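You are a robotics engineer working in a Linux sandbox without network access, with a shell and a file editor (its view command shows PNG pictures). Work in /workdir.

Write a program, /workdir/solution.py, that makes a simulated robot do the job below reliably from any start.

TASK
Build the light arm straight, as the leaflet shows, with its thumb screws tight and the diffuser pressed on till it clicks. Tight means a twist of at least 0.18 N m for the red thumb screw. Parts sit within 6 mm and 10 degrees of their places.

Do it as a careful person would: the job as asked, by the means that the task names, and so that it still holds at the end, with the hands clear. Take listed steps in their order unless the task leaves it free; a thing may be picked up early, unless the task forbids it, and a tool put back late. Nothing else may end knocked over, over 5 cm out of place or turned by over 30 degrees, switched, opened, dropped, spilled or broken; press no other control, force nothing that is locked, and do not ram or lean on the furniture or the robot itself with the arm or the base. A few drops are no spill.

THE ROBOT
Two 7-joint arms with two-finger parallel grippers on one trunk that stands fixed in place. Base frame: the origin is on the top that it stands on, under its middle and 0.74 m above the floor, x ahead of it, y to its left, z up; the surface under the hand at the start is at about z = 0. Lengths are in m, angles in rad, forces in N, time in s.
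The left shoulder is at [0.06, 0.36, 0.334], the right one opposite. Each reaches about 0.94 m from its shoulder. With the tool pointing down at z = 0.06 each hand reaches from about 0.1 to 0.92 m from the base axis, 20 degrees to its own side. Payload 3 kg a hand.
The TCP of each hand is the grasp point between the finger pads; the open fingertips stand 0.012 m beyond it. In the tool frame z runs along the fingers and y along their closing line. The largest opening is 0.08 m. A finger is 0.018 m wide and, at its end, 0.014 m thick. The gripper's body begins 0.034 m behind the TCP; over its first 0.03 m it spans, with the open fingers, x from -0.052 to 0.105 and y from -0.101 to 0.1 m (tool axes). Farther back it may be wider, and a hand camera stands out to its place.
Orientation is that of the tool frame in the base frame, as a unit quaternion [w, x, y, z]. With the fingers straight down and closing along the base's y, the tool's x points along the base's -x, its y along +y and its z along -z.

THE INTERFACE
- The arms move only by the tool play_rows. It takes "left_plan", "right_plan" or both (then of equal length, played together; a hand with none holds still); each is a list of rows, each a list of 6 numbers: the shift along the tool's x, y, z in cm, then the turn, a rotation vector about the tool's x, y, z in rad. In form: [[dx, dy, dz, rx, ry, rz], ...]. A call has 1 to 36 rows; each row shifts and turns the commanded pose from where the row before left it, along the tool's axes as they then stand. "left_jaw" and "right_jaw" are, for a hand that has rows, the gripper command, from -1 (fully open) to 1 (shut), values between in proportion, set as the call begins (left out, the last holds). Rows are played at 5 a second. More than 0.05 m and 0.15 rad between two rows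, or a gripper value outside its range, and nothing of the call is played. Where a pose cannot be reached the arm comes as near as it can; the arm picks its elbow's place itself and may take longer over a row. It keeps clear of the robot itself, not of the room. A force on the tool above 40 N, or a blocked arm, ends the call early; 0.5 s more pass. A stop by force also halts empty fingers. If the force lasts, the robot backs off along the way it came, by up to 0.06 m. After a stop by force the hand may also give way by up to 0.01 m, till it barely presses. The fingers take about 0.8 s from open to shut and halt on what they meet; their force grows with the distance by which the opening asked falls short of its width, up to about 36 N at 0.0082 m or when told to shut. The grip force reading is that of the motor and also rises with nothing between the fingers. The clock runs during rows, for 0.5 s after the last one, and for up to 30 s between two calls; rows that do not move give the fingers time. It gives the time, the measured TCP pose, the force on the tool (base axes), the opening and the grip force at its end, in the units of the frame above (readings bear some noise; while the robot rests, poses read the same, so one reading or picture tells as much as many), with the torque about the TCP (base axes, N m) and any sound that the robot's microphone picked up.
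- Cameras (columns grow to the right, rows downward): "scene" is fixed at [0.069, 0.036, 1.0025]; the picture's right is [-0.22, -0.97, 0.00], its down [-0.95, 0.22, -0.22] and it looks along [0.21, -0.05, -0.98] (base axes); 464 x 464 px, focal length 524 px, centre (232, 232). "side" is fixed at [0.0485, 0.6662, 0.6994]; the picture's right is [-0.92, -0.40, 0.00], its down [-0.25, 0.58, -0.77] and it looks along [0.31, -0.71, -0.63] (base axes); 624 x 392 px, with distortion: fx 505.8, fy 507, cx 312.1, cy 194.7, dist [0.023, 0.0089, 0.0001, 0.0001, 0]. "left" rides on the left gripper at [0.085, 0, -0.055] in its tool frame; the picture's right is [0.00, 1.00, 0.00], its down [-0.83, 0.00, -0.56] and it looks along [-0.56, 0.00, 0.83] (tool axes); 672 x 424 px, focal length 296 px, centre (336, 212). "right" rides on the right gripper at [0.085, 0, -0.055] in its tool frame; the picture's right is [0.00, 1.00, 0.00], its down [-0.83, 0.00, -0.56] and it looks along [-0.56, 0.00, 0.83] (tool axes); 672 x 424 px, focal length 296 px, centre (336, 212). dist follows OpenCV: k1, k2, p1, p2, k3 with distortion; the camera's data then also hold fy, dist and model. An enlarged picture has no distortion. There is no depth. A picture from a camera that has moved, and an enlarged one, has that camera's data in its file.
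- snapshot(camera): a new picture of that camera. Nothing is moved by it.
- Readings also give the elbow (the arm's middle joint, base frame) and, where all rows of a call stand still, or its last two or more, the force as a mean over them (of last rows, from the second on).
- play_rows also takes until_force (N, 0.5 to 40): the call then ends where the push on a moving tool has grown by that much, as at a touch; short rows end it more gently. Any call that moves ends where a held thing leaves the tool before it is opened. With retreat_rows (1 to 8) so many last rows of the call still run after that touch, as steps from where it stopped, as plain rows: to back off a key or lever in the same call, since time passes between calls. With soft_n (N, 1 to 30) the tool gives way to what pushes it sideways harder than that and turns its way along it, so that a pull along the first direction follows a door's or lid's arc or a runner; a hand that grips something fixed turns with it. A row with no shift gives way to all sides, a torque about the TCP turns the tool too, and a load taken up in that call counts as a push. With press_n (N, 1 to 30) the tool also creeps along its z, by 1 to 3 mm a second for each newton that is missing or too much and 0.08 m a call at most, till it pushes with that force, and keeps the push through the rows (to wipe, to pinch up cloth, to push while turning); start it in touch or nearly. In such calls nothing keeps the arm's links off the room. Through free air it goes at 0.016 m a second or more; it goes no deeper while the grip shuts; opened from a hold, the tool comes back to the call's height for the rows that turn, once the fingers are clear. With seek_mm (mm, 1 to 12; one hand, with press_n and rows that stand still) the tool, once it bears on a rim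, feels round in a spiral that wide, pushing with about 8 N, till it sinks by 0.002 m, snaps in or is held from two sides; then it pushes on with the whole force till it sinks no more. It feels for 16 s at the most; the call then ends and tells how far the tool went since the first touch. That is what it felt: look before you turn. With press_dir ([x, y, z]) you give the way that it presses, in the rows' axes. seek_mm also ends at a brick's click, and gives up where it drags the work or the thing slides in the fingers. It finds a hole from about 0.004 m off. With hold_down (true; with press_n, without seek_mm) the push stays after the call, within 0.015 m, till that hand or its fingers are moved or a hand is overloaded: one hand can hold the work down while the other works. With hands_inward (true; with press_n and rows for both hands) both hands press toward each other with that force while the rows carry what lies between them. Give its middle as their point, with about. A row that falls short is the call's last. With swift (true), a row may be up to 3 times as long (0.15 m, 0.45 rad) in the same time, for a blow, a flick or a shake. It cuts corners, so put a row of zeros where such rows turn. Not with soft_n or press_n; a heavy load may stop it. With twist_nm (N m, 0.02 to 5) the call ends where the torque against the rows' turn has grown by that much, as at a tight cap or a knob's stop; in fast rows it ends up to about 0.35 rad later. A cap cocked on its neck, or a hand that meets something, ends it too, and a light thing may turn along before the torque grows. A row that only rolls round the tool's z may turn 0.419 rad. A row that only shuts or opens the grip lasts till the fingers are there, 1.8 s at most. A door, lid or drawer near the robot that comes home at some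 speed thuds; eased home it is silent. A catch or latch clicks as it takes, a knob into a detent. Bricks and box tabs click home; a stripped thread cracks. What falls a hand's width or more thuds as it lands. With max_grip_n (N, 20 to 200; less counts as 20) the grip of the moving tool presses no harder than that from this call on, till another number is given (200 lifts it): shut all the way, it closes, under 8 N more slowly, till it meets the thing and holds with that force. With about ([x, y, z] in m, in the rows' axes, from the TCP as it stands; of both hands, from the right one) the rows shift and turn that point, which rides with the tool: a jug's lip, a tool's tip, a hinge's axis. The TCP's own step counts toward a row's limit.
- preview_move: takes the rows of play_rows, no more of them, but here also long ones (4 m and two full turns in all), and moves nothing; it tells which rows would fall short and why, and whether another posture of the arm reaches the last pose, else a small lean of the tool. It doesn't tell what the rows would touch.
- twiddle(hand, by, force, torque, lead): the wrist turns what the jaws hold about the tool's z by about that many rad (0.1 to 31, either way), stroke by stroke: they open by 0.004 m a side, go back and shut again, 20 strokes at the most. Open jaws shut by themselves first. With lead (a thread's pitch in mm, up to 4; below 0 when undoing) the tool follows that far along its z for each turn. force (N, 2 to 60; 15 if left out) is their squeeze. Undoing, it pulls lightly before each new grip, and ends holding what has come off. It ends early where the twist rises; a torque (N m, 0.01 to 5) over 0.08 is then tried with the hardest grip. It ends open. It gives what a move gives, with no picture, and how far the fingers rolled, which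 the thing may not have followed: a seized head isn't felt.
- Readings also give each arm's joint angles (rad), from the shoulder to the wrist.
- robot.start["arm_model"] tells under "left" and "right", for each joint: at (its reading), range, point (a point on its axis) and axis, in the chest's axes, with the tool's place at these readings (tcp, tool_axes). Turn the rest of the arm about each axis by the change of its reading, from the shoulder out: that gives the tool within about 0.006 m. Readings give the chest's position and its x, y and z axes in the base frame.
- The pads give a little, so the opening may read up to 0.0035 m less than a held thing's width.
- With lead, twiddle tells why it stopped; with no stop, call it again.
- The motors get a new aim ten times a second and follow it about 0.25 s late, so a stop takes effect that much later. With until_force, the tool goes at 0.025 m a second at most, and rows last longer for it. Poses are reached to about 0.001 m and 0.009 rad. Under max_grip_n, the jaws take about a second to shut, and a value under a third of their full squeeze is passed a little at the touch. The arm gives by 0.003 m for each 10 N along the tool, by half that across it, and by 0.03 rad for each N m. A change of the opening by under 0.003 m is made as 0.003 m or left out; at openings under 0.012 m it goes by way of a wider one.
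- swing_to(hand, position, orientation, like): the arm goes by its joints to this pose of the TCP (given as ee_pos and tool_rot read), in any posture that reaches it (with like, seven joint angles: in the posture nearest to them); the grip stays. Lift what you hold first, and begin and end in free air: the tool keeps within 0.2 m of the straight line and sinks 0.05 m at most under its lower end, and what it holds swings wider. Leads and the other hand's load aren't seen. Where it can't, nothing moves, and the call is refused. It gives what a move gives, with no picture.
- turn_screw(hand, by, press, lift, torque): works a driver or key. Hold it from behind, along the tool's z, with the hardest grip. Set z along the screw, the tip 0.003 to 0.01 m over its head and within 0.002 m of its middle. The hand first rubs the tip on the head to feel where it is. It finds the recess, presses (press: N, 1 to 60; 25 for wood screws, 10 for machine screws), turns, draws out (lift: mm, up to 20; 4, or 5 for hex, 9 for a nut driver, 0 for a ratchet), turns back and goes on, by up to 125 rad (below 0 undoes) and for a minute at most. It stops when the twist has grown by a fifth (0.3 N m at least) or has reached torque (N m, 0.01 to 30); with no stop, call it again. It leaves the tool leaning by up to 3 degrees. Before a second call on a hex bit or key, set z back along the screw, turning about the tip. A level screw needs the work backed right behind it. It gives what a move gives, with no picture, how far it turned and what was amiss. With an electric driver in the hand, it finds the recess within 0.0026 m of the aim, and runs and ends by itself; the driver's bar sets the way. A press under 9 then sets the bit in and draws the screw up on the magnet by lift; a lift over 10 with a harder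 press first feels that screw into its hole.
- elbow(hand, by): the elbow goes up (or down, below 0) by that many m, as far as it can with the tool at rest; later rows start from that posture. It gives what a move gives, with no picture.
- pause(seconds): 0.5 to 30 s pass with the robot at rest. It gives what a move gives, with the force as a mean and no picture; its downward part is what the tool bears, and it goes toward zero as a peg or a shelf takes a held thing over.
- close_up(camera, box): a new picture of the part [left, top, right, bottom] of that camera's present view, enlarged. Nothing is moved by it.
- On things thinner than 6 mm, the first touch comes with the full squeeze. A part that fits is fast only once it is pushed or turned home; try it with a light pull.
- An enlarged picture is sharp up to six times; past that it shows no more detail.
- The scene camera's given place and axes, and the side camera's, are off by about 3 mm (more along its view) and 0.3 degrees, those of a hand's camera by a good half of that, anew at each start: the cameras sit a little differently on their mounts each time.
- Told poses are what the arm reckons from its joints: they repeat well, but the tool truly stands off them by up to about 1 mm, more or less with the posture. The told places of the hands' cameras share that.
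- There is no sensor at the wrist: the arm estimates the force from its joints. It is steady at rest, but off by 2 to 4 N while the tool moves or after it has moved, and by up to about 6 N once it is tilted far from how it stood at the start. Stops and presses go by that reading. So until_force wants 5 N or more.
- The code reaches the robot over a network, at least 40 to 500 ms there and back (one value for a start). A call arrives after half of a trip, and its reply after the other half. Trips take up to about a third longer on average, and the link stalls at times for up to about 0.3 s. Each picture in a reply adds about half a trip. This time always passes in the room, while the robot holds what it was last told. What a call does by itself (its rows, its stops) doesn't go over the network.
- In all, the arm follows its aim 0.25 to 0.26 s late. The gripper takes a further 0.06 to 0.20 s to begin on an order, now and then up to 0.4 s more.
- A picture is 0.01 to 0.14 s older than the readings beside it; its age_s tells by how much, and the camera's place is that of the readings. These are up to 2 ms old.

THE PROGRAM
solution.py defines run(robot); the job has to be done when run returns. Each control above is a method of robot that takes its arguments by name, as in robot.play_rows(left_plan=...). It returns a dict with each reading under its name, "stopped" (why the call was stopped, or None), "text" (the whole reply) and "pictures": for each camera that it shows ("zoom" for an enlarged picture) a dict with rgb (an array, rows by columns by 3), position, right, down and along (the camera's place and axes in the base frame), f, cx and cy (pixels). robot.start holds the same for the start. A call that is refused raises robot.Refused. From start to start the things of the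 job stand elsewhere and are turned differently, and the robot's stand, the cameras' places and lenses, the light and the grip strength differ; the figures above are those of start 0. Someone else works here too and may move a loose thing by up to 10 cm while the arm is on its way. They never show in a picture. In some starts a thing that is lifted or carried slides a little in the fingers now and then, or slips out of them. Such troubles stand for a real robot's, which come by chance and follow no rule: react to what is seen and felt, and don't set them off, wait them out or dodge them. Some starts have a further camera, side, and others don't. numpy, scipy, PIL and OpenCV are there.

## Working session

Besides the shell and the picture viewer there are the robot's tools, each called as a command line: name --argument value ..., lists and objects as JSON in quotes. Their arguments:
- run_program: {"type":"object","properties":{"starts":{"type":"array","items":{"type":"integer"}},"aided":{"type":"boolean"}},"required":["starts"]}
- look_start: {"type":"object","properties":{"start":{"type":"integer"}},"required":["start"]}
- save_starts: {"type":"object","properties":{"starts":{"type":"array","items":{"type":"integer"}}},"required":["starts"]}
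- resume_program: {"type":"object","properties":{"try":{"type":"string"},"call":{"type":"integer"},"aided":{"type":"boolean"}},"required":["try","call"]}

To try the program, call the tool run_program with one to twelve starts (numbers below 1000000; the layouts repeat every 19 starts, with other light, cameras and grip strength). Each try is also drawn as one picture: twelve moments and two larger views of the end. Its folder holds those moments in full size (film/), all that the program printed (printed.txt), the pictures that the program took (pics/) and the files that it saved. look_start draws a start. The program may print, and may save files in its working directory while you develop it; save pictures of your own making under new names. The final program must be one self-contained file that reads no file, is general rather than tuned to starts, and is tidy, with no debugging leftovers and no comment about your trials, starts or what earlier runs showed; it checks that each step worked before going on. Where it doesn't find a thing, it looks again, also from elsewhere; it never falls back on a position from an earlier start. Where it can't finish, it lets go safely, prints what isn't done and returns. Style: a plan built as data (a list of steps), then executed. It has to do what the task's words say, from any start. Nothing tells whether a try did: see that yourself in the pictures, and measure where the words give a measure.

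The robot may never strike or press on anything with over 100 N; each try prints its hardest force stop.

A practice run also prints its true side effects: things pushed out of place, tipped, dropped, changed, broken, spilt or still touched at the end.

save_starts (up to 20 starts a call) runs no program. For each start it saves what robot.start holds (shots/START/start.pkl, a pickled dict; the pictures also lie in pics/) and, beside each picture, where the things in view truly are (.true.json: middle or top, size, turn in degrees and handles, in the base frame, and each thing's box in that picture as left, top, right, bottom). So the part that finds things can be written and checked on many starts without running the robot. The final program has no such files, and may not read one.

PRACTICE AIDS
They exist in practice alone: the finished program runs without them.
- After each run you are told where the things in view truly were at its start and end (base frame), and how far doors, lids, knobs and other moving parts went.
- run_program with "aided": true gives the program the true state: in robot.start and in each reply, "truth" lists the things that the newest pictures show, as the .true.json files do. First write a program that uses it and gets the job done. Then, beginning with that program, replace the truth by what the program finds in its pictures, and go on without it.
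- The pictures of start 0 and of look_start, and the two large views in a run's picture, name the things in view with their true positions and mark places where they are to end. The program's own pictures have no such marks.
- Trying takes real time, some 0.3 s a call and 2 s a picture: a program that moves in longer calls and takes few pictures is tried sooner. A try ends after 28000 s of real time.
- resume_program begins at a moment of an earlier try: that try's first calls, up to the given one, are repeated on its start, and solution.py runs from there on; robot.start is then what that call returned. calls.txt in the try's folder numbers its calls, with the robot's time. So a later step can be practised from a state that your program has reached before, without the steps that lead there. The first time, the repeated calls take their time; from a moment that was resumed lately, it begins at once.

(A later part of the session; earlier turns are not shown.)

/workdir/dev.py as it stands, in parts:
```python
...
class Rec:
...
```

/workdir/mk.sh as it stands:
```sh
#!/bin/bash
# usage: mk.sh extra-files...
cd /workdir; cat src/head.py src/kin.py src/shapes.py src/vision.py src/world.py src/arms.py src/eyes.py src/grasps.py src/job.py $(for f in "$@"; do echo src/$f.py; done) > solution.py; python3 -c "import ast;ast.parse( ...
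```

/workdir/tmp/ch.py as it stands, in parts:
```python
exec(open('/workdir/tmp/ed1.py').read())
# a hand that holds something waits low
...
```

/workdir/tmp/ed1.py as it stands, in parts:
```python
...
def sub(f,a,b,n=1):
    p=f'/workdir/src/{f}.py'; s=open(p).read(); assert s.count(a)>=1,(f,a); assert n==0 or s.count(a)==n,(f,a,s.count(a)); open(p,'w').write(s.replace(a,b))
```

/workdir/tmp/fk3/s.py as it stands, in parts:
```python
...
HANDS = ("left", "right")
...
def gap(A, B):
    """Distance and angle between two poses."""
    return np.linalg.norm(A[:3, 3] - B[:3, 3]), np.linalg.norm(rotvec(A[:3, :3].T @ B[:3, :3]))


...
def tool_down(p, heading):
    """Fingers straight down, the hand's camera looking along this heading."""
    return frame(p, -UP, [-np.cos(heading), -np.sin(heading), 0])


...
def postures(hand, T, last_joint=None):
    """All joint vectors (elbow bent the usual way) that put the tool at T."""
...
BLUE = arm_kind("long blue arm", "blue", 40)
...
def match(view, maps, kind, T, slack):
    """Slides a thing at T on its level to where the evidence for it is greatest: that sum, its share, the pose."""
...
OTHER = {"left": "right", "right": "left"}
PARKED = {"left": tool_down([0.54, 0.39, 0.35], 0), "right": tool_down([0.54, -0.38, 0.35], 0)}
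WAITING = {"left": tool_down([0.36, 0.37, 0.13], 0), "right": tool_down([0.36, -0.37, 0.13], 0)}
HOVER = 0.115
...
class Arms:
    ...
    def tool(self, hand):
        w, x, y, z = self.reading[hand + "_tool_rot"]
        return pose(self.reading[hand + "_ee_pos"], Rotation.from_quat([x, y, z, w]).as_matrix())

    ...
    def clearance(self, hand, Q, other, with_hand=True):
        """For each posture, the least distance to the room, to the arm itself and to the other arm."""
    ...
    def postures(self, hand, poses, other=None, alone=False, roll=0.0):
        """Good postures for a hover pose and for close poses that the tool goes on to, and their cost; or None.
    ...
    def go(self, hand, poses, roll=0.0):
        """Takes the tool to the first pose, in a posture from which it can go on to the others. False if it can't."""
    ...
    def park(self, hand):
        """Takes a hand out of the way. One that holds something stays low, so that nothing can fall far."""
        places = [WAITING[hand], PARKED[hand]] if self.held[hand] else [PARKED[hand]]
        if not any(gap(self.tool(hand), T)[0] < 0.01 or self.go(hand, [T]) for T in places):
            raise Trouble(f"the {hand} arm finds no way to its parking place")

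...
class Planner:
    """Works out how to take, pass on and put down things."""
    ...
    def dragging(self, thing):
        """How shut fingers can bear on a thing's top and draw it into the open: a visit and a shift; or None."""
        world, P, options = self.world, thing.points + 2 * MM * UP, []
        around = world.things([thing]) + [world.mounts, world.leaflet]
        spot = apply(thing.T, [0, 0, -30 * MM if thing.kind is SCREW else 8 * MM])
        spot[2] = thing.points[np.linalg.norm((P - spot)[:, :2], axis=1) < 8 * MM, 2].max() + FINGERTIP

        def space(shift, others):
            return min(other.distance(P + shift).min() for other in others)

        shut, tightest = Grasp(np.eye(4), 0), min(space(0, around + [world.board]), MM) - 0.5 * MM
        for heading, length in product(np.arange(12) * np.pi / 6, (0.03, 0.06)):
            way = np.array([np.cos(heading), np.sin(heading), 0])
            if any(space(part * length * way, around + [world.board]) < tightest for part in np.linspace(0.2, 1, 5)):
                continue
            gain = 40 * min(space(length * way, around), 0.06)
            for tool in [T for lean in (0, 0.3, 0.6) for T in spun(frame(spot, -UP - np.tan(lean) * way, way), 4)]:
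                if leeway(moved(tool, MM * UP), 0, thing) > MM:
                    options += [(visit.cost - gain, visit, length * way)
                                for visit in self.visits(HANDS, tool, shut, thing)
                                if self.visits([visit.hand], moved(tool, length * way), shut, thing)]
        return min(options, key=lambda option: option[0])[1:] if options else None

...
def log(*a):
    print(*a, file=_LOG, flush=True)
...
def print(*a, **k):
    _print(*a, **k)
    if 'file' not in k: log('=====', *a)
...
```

```bash
cd /workdir && grep -v "pause\|head pan" runs/029_start94/log.txt | cut -c1-230 | grep -n "PICKING\|DRAGG\|=====\|INSPECT \|REFIT\|identify long\|SURVEYED" | sed -n 1,70p; cat dev.py
```

```text
18:===== Done: find the board and the hand grip
25:     identify long blue arm 0.88 [186.19 217.89  14.61] yaw -145.59 up [ 0.242 -0.019  0.97 ]
31:SURVEYED thumb [401. 190.  16.]; thumb [428. 146.  14.]; blue [188. 219.  23.]; gold [286.  47.  17.]; lamp [169. 125.  19.]; thumb [ 343. -247.   12.]; diffuser [ 160. -155.   15.] [2.6s cpu]
32:INSPECT short gold arm [286.43  47.     7.82] yaw 100.78 up [-0.     0.001  1.   ]
38:PICKING short gold arm aside: right tool [289.7  48.   22.3] z [ 0. -0. -1.] y [-0.98 -0.18 -0.  ] lean 0 open 29 cost 0.53 | grasp [ 0.   0.  14.8] z [ 0.  0. -1.] w 15.4 [0.2s cpu]
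42:REFIT True short gold arm share 0.90 (1) [289.43  46.41   7.89] yaw 100.19 up [-0.016  0.003  1.   ] moved [-0.22 -1.41  0.31] 0.9deg [0.1s cpu]
59:INSPECT long blue arm [186.19 217.89  14.61] yaw -145.59 up [ 0.242 -0.019  0.97 ]
63:     identify long blue arm 0.98 [190.54 219.96   7.96] yaw 34.13 up [0.004 0.006 1.   ]
65:PICKING long blue arm goal: right tool [211.2 233.8  24.8] z [-0.28 -0.18 -0.94] y [ 0.56 -0.83 -0.01] lean 20 open 29 cost 1.18 | grasp [24.9  0.  16.7] z [-0.34  0.   -0.94] w 15.4 [5.4s cpu]
69:REFIT True long blue arm share 0.92 (1) [190.31 221.61   8.02] yaw 34.19 up [0.011 0.001 1.   ] moved [-0.3   1.66  0.06] 0.5deg [0.1s cpu]
78:===== Trying to slide the long blue arm into the grip: FORCED
90:SURVEYED blue [ 562. -381.  334.]; thumb [402. 190.  16.]; thumb [429. 146.  12.]; lamp [169. 125.  19.]; thumb [ 343. -247.   13.]; gold [ 447. -255.    9.]; diffuser [ 160. -155.   15.] [1.4s cpu]
95:===== Trying to slide the long blue arm into the grip: the long blue arm slipped out of the right hand
104:     identify long blue arm 0.93 [ 534.19 -457.41   -0.11] yaw -173.45 up [0.001 0.    1.   ]
107:SURVEYED thumb [401. 190.  16.]; thumb [429. 145.  13.]; lamp [169. 125.  19.]; thumb [ 344. -247.   12.]; blue [ 534. -457.    9.]; gold [ 447. -255.    9.]; diffuser [ 160. -155.   15.] [1.9s cpu]
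108:INSPECT long blue arm [ 534.19 -457.41   -0.11] yaw -173.45 up [0.001 0.    1.   ]
111:     identify long blue arm 0.90 [ 535.39 -457.78   17.49] yaw 6.44 up [-0.    -0.001 -1.   ]
113:PICKING long blue arm goal: None [3.2s cpu]
114:DRAGGING long blue arm right tool [ 535.4 -457.8   31. ] z [ 0.  0. -1.] y [1. 0. 0.] lean 0 open 14 cost 0.33 | grasp [0. 0. 0.] z [0. 0. 1.] w 0.0 [-60.   0.   0.] [3.8s cpu]
118:REFIT True long blue arm share 0.93 (1) [ 535.72 -457.37   17.38] yaw 6.55 up [ 0.002 -0.023 -1.   ] moved [ 0.33  0.61 -0.1 ] 1.3deg [0.0s cpu]
122:INSPECT long blue arm [ 475.72 -457.37   17.38] yaw 6.55 up [ 0.002 -0.023 -1.   ]
125:     identify long blue arm 0.90 [ 487.59 -457.48   17.44] yaw 6.47 up [-0.    -0.001 -1.   ]
127:PICKING long blue arm goal: None [2.9s cpu]
128:DRAGGING long blue arm right tool [ 487.6 -457.5   30.9] z [ 0.  0. -1.] y [1. 0. 0.] lean 0 open 14 cost 0.31 | grasp [0. 0. 0.] z [0. 0. 1.] w 0.0 [60.  0.  0.] [3.5s cpu]
132:REFIT True long blue arm share 0.94 (1) [ 487.85 -457.44   17.47] yaw 6.43 up [-0.003 -0.017 -1.   ] moved [0.22 0.18 0.03] 1.0deg [0.0s cpu]
139:INSPECT long blue arm [ 547.85 -457.44   17.47] yaw 6.43 up [-0.003 -0.017 -1.   ]
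142:     identify long blue arm 0.90 [ 541.86 -457.71   17.41] yaw 6.41 up [-0.    -0.001 -1.   ]
144:PICKING long blue arm goal: None [3.2s cpu]
145:DRAGGING long blue arm right tool [ 541.9 -457.7   30.9] z [ 0.  0. -1.] y [1. 0. 0.] lean 0 open 14 cost 0.26 | grasp [0. 0. 0.] z [0. 0. 1.] w 0.0 [-60.   0.   0.] [4.2s cpu]
149:REFIT True long blue arm share 0.92 (1) [ 542.18 -457.53   17.37] yaw 6.58 up [ 0.004 -0.024 -1.   ] moved [ 0.32  0.39 -0.04] 1.4deg [0.1s cpu]
153:INSPECT long blue arm [ 482.18 -457.53   17.37] yaw 6.58 up [ 0.004 -0.024 -1.   ]
156:     identify long blue arm 0.91 [ 494.78 -457.48   -0.21] yaw -173.40 up [ 0. -0.  1.]
158:PICKING long blue arm goal: None [3.3s cpu]
159:DRAGGING long blue arm right tool [ 494.8 -457.5   30.8] z [ 0.  0. -1.] y [ 0.87 -0.5   0.  ] lean 0 open 14 cost 0.39 | grasp [0. 0. 0.] z [0. 0. 1.] w 0.0 [15. 26.  0.] [3.8s cpu]
163:REFIT True long blue arm share 0.76 (6) [ 495.32 -455.92   -0.33] yaw -173.20 up [-0.005 -0.035  0.999] moved [ 0.5   1.25 -0.15] 2.0deg [0.2s cpu]
170:INSPECT long blue arm [ 510.32 -429.93   -0.33] yaw -173.20 up [-0.005 -0.035  0.999]
173:     identify long blue arm 0.90 [ 505.86 -438.4    17.34] yaw 6.71 up [-0. -0. -1.]
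175:PICKING long blue arm goal: None [3.0s cpu]
176:DRAGGING long blue arm right tool [ 505.9 -438.4   30.8] z [ 0.  0. -1.] y [0.87 0.5  0.  ] lean 0 open 14 cost 0.30 | grasp [0. 0. 0.] z [0. 0. 1.] w 0.0 [-26. -15.   0.] [3.8s cpu]
180:REFIT True long blue arm share 0.95 (1) [ 505.27 -438.98   17.41] yaw 6.89 up [ 0.002 -0.016 -1.   ] moved [-0.59 -0.43  0.07] 0.9deg [0.1s cpu]
188:INSPECT long blue arm [ 479.29 -453.98   17.41] yaw 6.89 up [ 0.002 -0.016 -1.   ]
191:     identify long blue arm 0.90 [ 489.12 -448.27   17.45] yaw 6.79 up [-0. -0. -1.]
193:PICKING long blue arm goal: None [3.0s cpu]
194:DRAGGING long blue arm right tool [ 489.1 -448.3   31. ] z [ 0.  0. -1.] y [1. 0. 0.] lean 0 open 14 cost 0.31 | grasp [0. 0. 0.] z [0. 0. 1.] w 0.0 [30.  0.  0.] [3.9s cpu]
198:REFIT True long blue arm share 0.95 (1) [ 489.32 -448.34   17.5 ] yaw 6.76 up [-0.003 -0.017 -1.   ] moved [0.16 0.08 0.05] 1.0deg [0.0s cpu]
202:INSPECT long blue arm [ 519.32 -448.34   17.5 ] yaw 6.76 up [-0.003 -0.017 -1.   ]
205:     identify long blue arm 0.89 [ 505.71 -449.21   -0.28] yaw -173.14 up [ 0.    -0.002  1.   ]
207:PICKING long blue arm goal: None [3.1s cpu]
208:DRAGGING long blue arm right tool [ 505.7 -449.2   30.7] z [ 0.  0. -1.] y [1. 0. 0.] lean 0 open 14 cost 0.32 | grasp [0. 0. 0.] z [0. 0. 1.] w 0.0 [-60.   0.   0.] [3.9s cpu]
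212:REFIT True long blue arm share 0.80 (1) [ 506.02 -448.46   -0.09] yaw -173.07 up [-0.003 -0.016  1.   ] moved [0.29 0.62 0.18] 0.8deg [0.1s cpu]
216:INSPECT long blue arm [ 446.02 -448.46   -0.09] yaw -173.07 up [-0.003 -0.016  1.   ]
219:     identify long blue arm 0.90 [ 460.45 -449.16   17.34] yaw 6.85 up [-0. -0. -1.]
221:PICKING long blue arm goal: None [2.9s cpu]
222:DRAGGING long blue arm right tool [ 460.5 -449.2   30.8] z [ 0.  0. -1.] y [0.87 0.5  0.  ] lean 0 open 14 cost 0.40 | grasp [0. 0. 0.] z [0. 0. 1.] w 0.0 [-30.  52.   0.] [3.9s cpu]
226:REFIT True long blue arm share 0.96 (1) [ 460.7  -449.86   17.37] yaw 6.83 up [-0.    -0.016 -1.   ] moved [ 0.22 -0.56  0.03] 0.9deg [0.1s cpu]
232:INSPECT long blue arm [ 430.7  -397.9    17.37] yaw 6.83 up [-0.    -0.016 -1.   ]
235:     identify long blue arm 0.91 [ 437.47 -409.43   17.45] yaw 6.78 up [-0.  0. -1.]
249:PICKING long blue arm goal: right tool [ 448.4 -408.1   14.7] z [-0. -0. -1.] y [-0.12  0.99 -0.  ] lean 0 open 29 cost 1.01 | grasp [11.   0.   2.8] z [-0.  0.  1.] w 15.4 [2.8s cpu]
253:REFIT True long blue arm share 0.90 (1) [ 438.43 -411.04   17.57] yaw 6.87 up [-0.016 -0.015 -1.   ] moved [ 0.81 -1.49  0.12] 1.2deg [0.1s cpu]
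283:===== Trying to slide the long blue arm into the grip: no grip is found that brings the long blue arm to its place
294:SURVEYED blue [551. 391. 343.]; thumb [402. 190.  16.]; thumb [429. 145.  13.]; lamp [169. 125.  19.]; thumb [ 343. -247.   12.]; gold [ 447. -255.    9.]; diffuser [ 160. -155.   15.] [1.5s cpu]
306:INSPECT long blue arm [ 254.6  -285.49    0.07] yaw 89.71 up [-0.002  0.004  1.   ]
361:     identify long blue arm 0.99 [ 255.57 -285.84    0.05] yaw 89.64 up [0.    0.001 1.   ]
363:PICKING long blue arm goal: left tool [ 255.6 -285.8   14.8] z [-0.  0. -1.] y [-1.    0.01  0.  ] lean 0 open 29 cost 1.17 | grasp [ 0.   0.  14.8] z [ 0.  0. -1.] w 15.4 [0.7s cpu]
369:REFIT True long blue arm share 0.94 (1) [ 255.21 -285.82    0.27] yaw 89.60 up [-0.01 -0.    1.  ] moved [-0.37  0.11  0.22] 0.6deg [0.1s cpu]
389:REFIT True long blue arm share 0.95 (1) [314.92  77.81   7.17] yaw -90.53 up [-0.001  0.     1.   ] moved [-0.1  -0.41 -0.83] 0.1deg [0.1s cpu]
391:REFIT True hand grip share 0.87 (1) [315.23 142.86   7.94] yaw -90.14 up [0. 0. 1.] moved [ 0.76 -0.16 -0.06] 0.1deg [0.1s cpu]
396:REFIT True long blue arm share 0.89 (1) [314.64  77.81   7.97] yaw -90.51 up [-0.002  0.     1.   ] moved [-0.26 -0.15 -0.03] 0.1deg [0.1s cpu]
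398:REFIT True hand grip share 0.96 (1) [315.05 142.72   8.25] yaw -90.10 up [0. 0. 1.] moved [-0.22 -0.14  0.24] 0.0deg [0.1s cpu]
402:REFIT True long blue arm share 0.86 (1) [314.98 103.07   8.11] yaw -89.98 up [-0.002 -0.     1.   ] moved [0.04 0.34 0.11] 0.2deg [0.1s cpu]
import pickle,json,glob,os,sys,time
for f in ('head','kin','shapes','vision','world','arms','eyes','grasps','job'):
    if os.path.exists(f'/workdir/src/{f}.py'): exec(compile(open(f'/workdir/src/{f}.py').read(),f'/workdir/src/{f}.py','exec'))
np.set_printoptions(precision=4,suppress=True,linewidth=170)
def load(path):
    if path.endswith('.pkl'): return pickle.load(open(path,'rb'))
    p=json.load(open(path[:-4]+'.json')); p={k:(np.array(v) if isinstance(v,list) else v) for k,v in p.items()}
    p['rgb']=cv2.imread(path)[...,::-1].copy(); return p
def proj(pic,P):
    d=np.asarray(P,float)-pic['position']; z=d@pic['along']
    return np.stack([pic['cx']+pic['f']*(d@pic['right'])/z, pic['cy']+pic['f']*(d@pic['down'])/z],-1),z
def tile(ims,cols,name,scale=1):
    if scale!=1: ims=[cv2.resize(i,None,fx=scale,fy=scale,interpolation=cv2.INTER_AREA) for i in ims]
    h=max(i.shape[0] for i in ims); w=max(i.shape[1] for i in ims)
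    W=np.zeros((h*((len(ims)+cols-1)//cols),w*cols,3),np.uint8)
    for k,im in enumerate(ims): W[k//cols*h:k//cols*h+im.shape[0],k%cols*w:k%cols*w+im.shape[1]]=im
    cv2.imwrite(f'/workdir/tmp/{name}.png',W[...,::-1])
def wire(im,pic,solids,col=(0,255,0)):
    for s,T in solids:
        uv,z=proj(pic,apply(T,s.corners))
        if z.min()<0.005: continue
        cv2.polylines(im,[np.round((cv2.convexHull(uv.astype(np.float32))-0.5)*16).astype(np.int32)],True,col,1,cv2.LINE_AA,4)
    return im
def mkview(pic,grey=(140,145,140)): return View(pic,camera_pose(pic),grey)
def show(view,items,hiders=(),k=1,text=None):
    im=np.clip(view.rgb*145,0,255).astype(np.uint8)
    if k!=1: im=cv2.resize(im,None,fx=k,fy=k,interpolation=cv2.INTER_CUBIC)
    for kind,T in items:
        hd=in_the_way(view,kind,T,hiders); e=outline_errors(view,exposed(view,kind,T,hd),T,hd,3)
        if not e: continue
        P,n,off,st=e; uv=(view.project(P)+0.5)*k-0.5
        for p,o,s in zip(uv,off,st):
            c=(255,0,255) if s<0.15 else (0,255,0) if abs(o)<1.3 else (255,255,0)
            cv2.circle(im,tuple(np.round(p*16).astype(int)),14,c,-1,cv2.LINE_AA,4)
    if text: cv2.putText(im,text,(3,16),0,0.55,(255,255,0),1,cv2.LINE_AA)
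    return im
def desc(T):
    return '%s yaw %.2f up %s'%(np.round(T[:3,3]*1000,2),np.degrees(yaw_of(T)),np.round(np.degrees(np.arcsin(np.clip(T[2,:2],-1,1))),2))
KINDS={k.name:k for k in (BLUE,GOLD,LAMP,SCREW,DIFFUSER,GRIP)}
class Rec:
    def __init__(s,run,n):
        d=pickle.load(open(f'/workdir/runs/{run}/v{n:03d}.pkl','rb')); s.d=d
        pic=dict(d['picture']); pic['rgb']=cv2.imdecode(pic['rgb'],1); s.pic=pic
        s.view=View(pic,d['camera'],d['grey']); s.name=d['name']
        w=s.world=World()
        if d['board'] is not None: w.set_board(d['board'])
        if d['leaflet'] is not None: w.leaflet=Thing(LEAFLET,d['leaflet'])
        w.built=[Thing(KINDS[k],T) for k,T in d['built']]; w.loose=[Thing(KINDS[k],T) for k,T in d['loose']]
        for t,k in zip(w.built,d.get('knobs',())):
            if k: t.kind=Kind(t.kind.name,{'red':[Solid(c) for c in k],**t.kind.layers},plug=t.kind.plug,fork=t.kind.fork)
        class R: start=d['reading']
        s.arms=Arms(R,w); s.tool=s.arms.tool(s.name) if s.name!='scene' else None
```

```bash
cd /workdir && cat tmp/ed1.py && cat > /tmp/e.py <<'EOF'
exec(open('tmp/ed1.py').read())
sub('arms','''WAITING = {"left": tool_down([0.36, 0.37, 0.13], 0), "right": tool_down([0.36, -0.37, 0.13], 0)}''',
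 '''WAITING = {hand: [tool_down([x, side * y, 0.13], 0) for x, y in ((0.42, 0.36), (0.40, 0.32))]
           for hand, side in (("left", 1), ("right", -1))}''')
sub('arms','''        places = [WAITING[hand], PARKED[hand]] if self.held[hand] else [PARKED[hand]]
        if not any(gap(self.tool(hand), T)[0] < 0.01 or self.go(hand, [T]) for T in places):
''','''        places = (WAITING[hand] if self.held[hand] else []) + [PARKED[hand]]
        if all(gap(self.tool(hand), T)[0] > 0.01 for T in places) and not any(self.go(hand, [T]) for T in places):
''')
sub('grasps','''        shut, tightest =''','''        def remoteness(shift):
            return max(np.linalg.norm(thing.middle + shift - world.board.middle), 0.2)

        shut, tightest =''')
sub('grasps','''            gain = 40 * min(space(length * way, around), 0.06)
''','''            gain = 40 * (min(space(length * way, around), 0.06) - remoteness(length * way))
''')
EOF
python3 /tmp/e.py; cat > tmp/tw2.py <<'EOF'
exec(open('/workdir/dev.py').read())
for run,n in (('029_start99',75),('029_start94',30),('029_start91',30),('029_start92',30),('029_start93',30),('029_start95',30),('029_start96',30),('029_start97',30),('029_start98',30),('029_start100',30),('029_start101',30),('029_start102',30)):
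    r=Rec(run,n); out=[]
    for hand in HANDS:
        for T in WAITING[hand]:
            f=r.arms.postures(hand,[T],alone=True)
            out.append(f and '%.1f q4 %.2f clear %.3f'%(f[1],f[0][0][3], r.arms.clearance(hand,f[0][:1],r.arms.parked[OTHER[hand]])[0]))
    print(run,np.round(r.world.leaflet.T[:2,3],2),out)
EOF
python3 tmp/tw2.py
```

```text
import re
def sub(f,a,b,n=1):
    p=f'/workdir/src/{f}.py'; s=open(p).read(); assert s.count(a)>=1,(f,a); assert n==0 or s.count(a)==n,(f,a,s.count(a)); open(p,'w').write(s.replace(a,b))
029_start99 [ 0.51 -0.04] ['0.7 q4 2.85 clear 0.066', '0.9 q4 2.91 clear 0.066', '0.7 q4 2.85 clear 0.066', '0.9 q4 2.91 clear 0.066']
029_start94 [0.46 0.08] ['0.7 q4 2.85 clear 0.064', '0.9 q4 2.91 clear 0.066', '0.7 q4 2.85 clear 0.065', '0.9 q4 2.91 clear 0.066']
029_start91 [0.49 0.03] ['0.7 q4 2.85 clear 0.066', '0.9 q4 2.91 clear 0.066', '0.7 q4 2.85 clear 0.065', '0.9 q4 2.91 clear 0.066']
029_start92 [0.46 0.12] ['0.7 q4 2.85 clear 0.061', '0.9 q4 2.91 clear 0.066', '0.7 q4 2.85 clear 0.065', '0.9 q4 2.91 clear 0.066']
029_start93 [0.51 0.05] ['0.7 q4 2.85 clear 0.066', '0.9 q4 2.91 clear 0.066', '0.7 q4 2.85 clear 0.066', '0.9 q4 2.91 clear 0.066']
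029_start95 [0.53 0.02] ['0.7 q4 2.85 clear 0.066', '0.9 q4 2.91 clear 0.066', '0.7 q4 2.85 clear 0.066', '0.9 q4 2.91 clear 0.066']
029_start96 [0.52 0.05] ['0.7 q4 2.85 clear 0.066', '0.9 q4 2.91 clear 0.066', '0.7 q4 2.85 clear 0.066', '0.9 q4 2.91 clear 0.066']
029_start97 [0.48 0.02] ['0.7 q4 2.85 clear 0.066', '0.9 q4 2.91 clear 0.066', '0.7 q4 2.85 clear 0.066', '0.9 q4 2.91 clear 0.066']
029_start98 [0.52 0.11] ['0.7 q4 2.85 clear 0.066', '0.9 q4 2.91 clear 0.066', '0.7 q4 2.85 clear 0.065', '0.9 q4 2.91 clear 0.066']
029_start100 [ 0.51 -0.03] ['0.7 q4 2.85 clear 0.066', '0.9 q4 2.91 clear 0.066', '0.7 q4 2.85 clear 0.066', '0.9 q4 2.91 clear 0.066']
029_start101 [0.52 0.06] ['0.7 q4 2.85 clear 0.066', '0.9 q4 2.91 clear 0.066', '0.7 q4 2.85 clear 0.065', '0.9 q4 2.91 clear 0.066']
029_start102 [0.45 0.  ] ['0.7 q4 2.85 clear 0.066', '0.9 q4 2.91 clear 0.066', '0.7 q4 2.85 clear 0.066', '0.9 q4 2.91 clear 0.066']
```

```bash
cd /workdir && cat > /tmp/e.py <<'EOF'
exec(open('tmp/ed1.py').read())
sub('arms','''WAITING = {hand: [tool_down([x, side * y, 0.13], 0) for x, y in ((0.42, 0.36), (0.40, 0.32))]
           for hand, side in (("left", 1), ("right", -1))}''',
'''WAITING = {"left": tool_down([0.42, 0.36, 0.13], 0), "right": tool_down([0.42, -0.36, 0.13], 0)}''')
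sub('arms','''        places = (WAITING[hand] if self.held[hand] else []) + [PARKED[hand]]
        if all(gap(self.tool(hand), T)[0] > 0.01 for T in places) and not any(self.go(hand, [T]) for T in places):
''','''        places = [WAITING[hand], PARKED[hand]] if self.held[hand] else [PARKED[hand]]
        if not any(gap(self.tool(hand), T)[0] < 0.01 or self.go(hand, [T]) for T in places):
''')
EOF
python3 /tmp/e.py; cat > tmp/td.py <<'EOF'
exec(open('/workdir/dev.py').read())
import re
lines=open('runs/029_start94/log.txt').read().split('\n')
n=None
for l in lines:
    m=re.match(r'\s*view (\d+)',l)
    if m: n=int(m.group(1))
    if l.startswith('DRAGGING'):
        r=Rec('029_start94',n+1); p=Planner(r.arms,r.world)
        t=[t for t in r.world.loose if t.kind is BLUE][0]
        t0=time.time(); f=p.dragging(t); print(n,np.round(t.middle*1000),f[0].hand,np.round(f[1]*1000),'%.1fs'%(time.time()-t0))
EOF
python3 tmp/td.py
```

```text
19 [ 535. -458.    9.] right [ 0. 60.  0.] 5.2s
21 [ 488. -457.    9.] right [ 0. 60.  0.] 4.5s
23 [ 542. -458.    9.] right [ 0. 60.  0.] 4.5s
25 [ 495. -457.    9.] right [ 0. 60.  0.] 4.6s
27 [ 506. -438.    9.] right [-30.  52.   0.] 4.7s
29 [ 489. -448.    9.] right [-30.  52.   0.] 4.5s
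31 [ 506. -449.    8.] right [-30.  52.   0.] 4.5s
33 [ 460. -449.    9.] right [-30.  52.   0.] 4.5s
```

```bash
cd /workdir && ./mk.sh debug e14
```

```text
2231 solution.py
```

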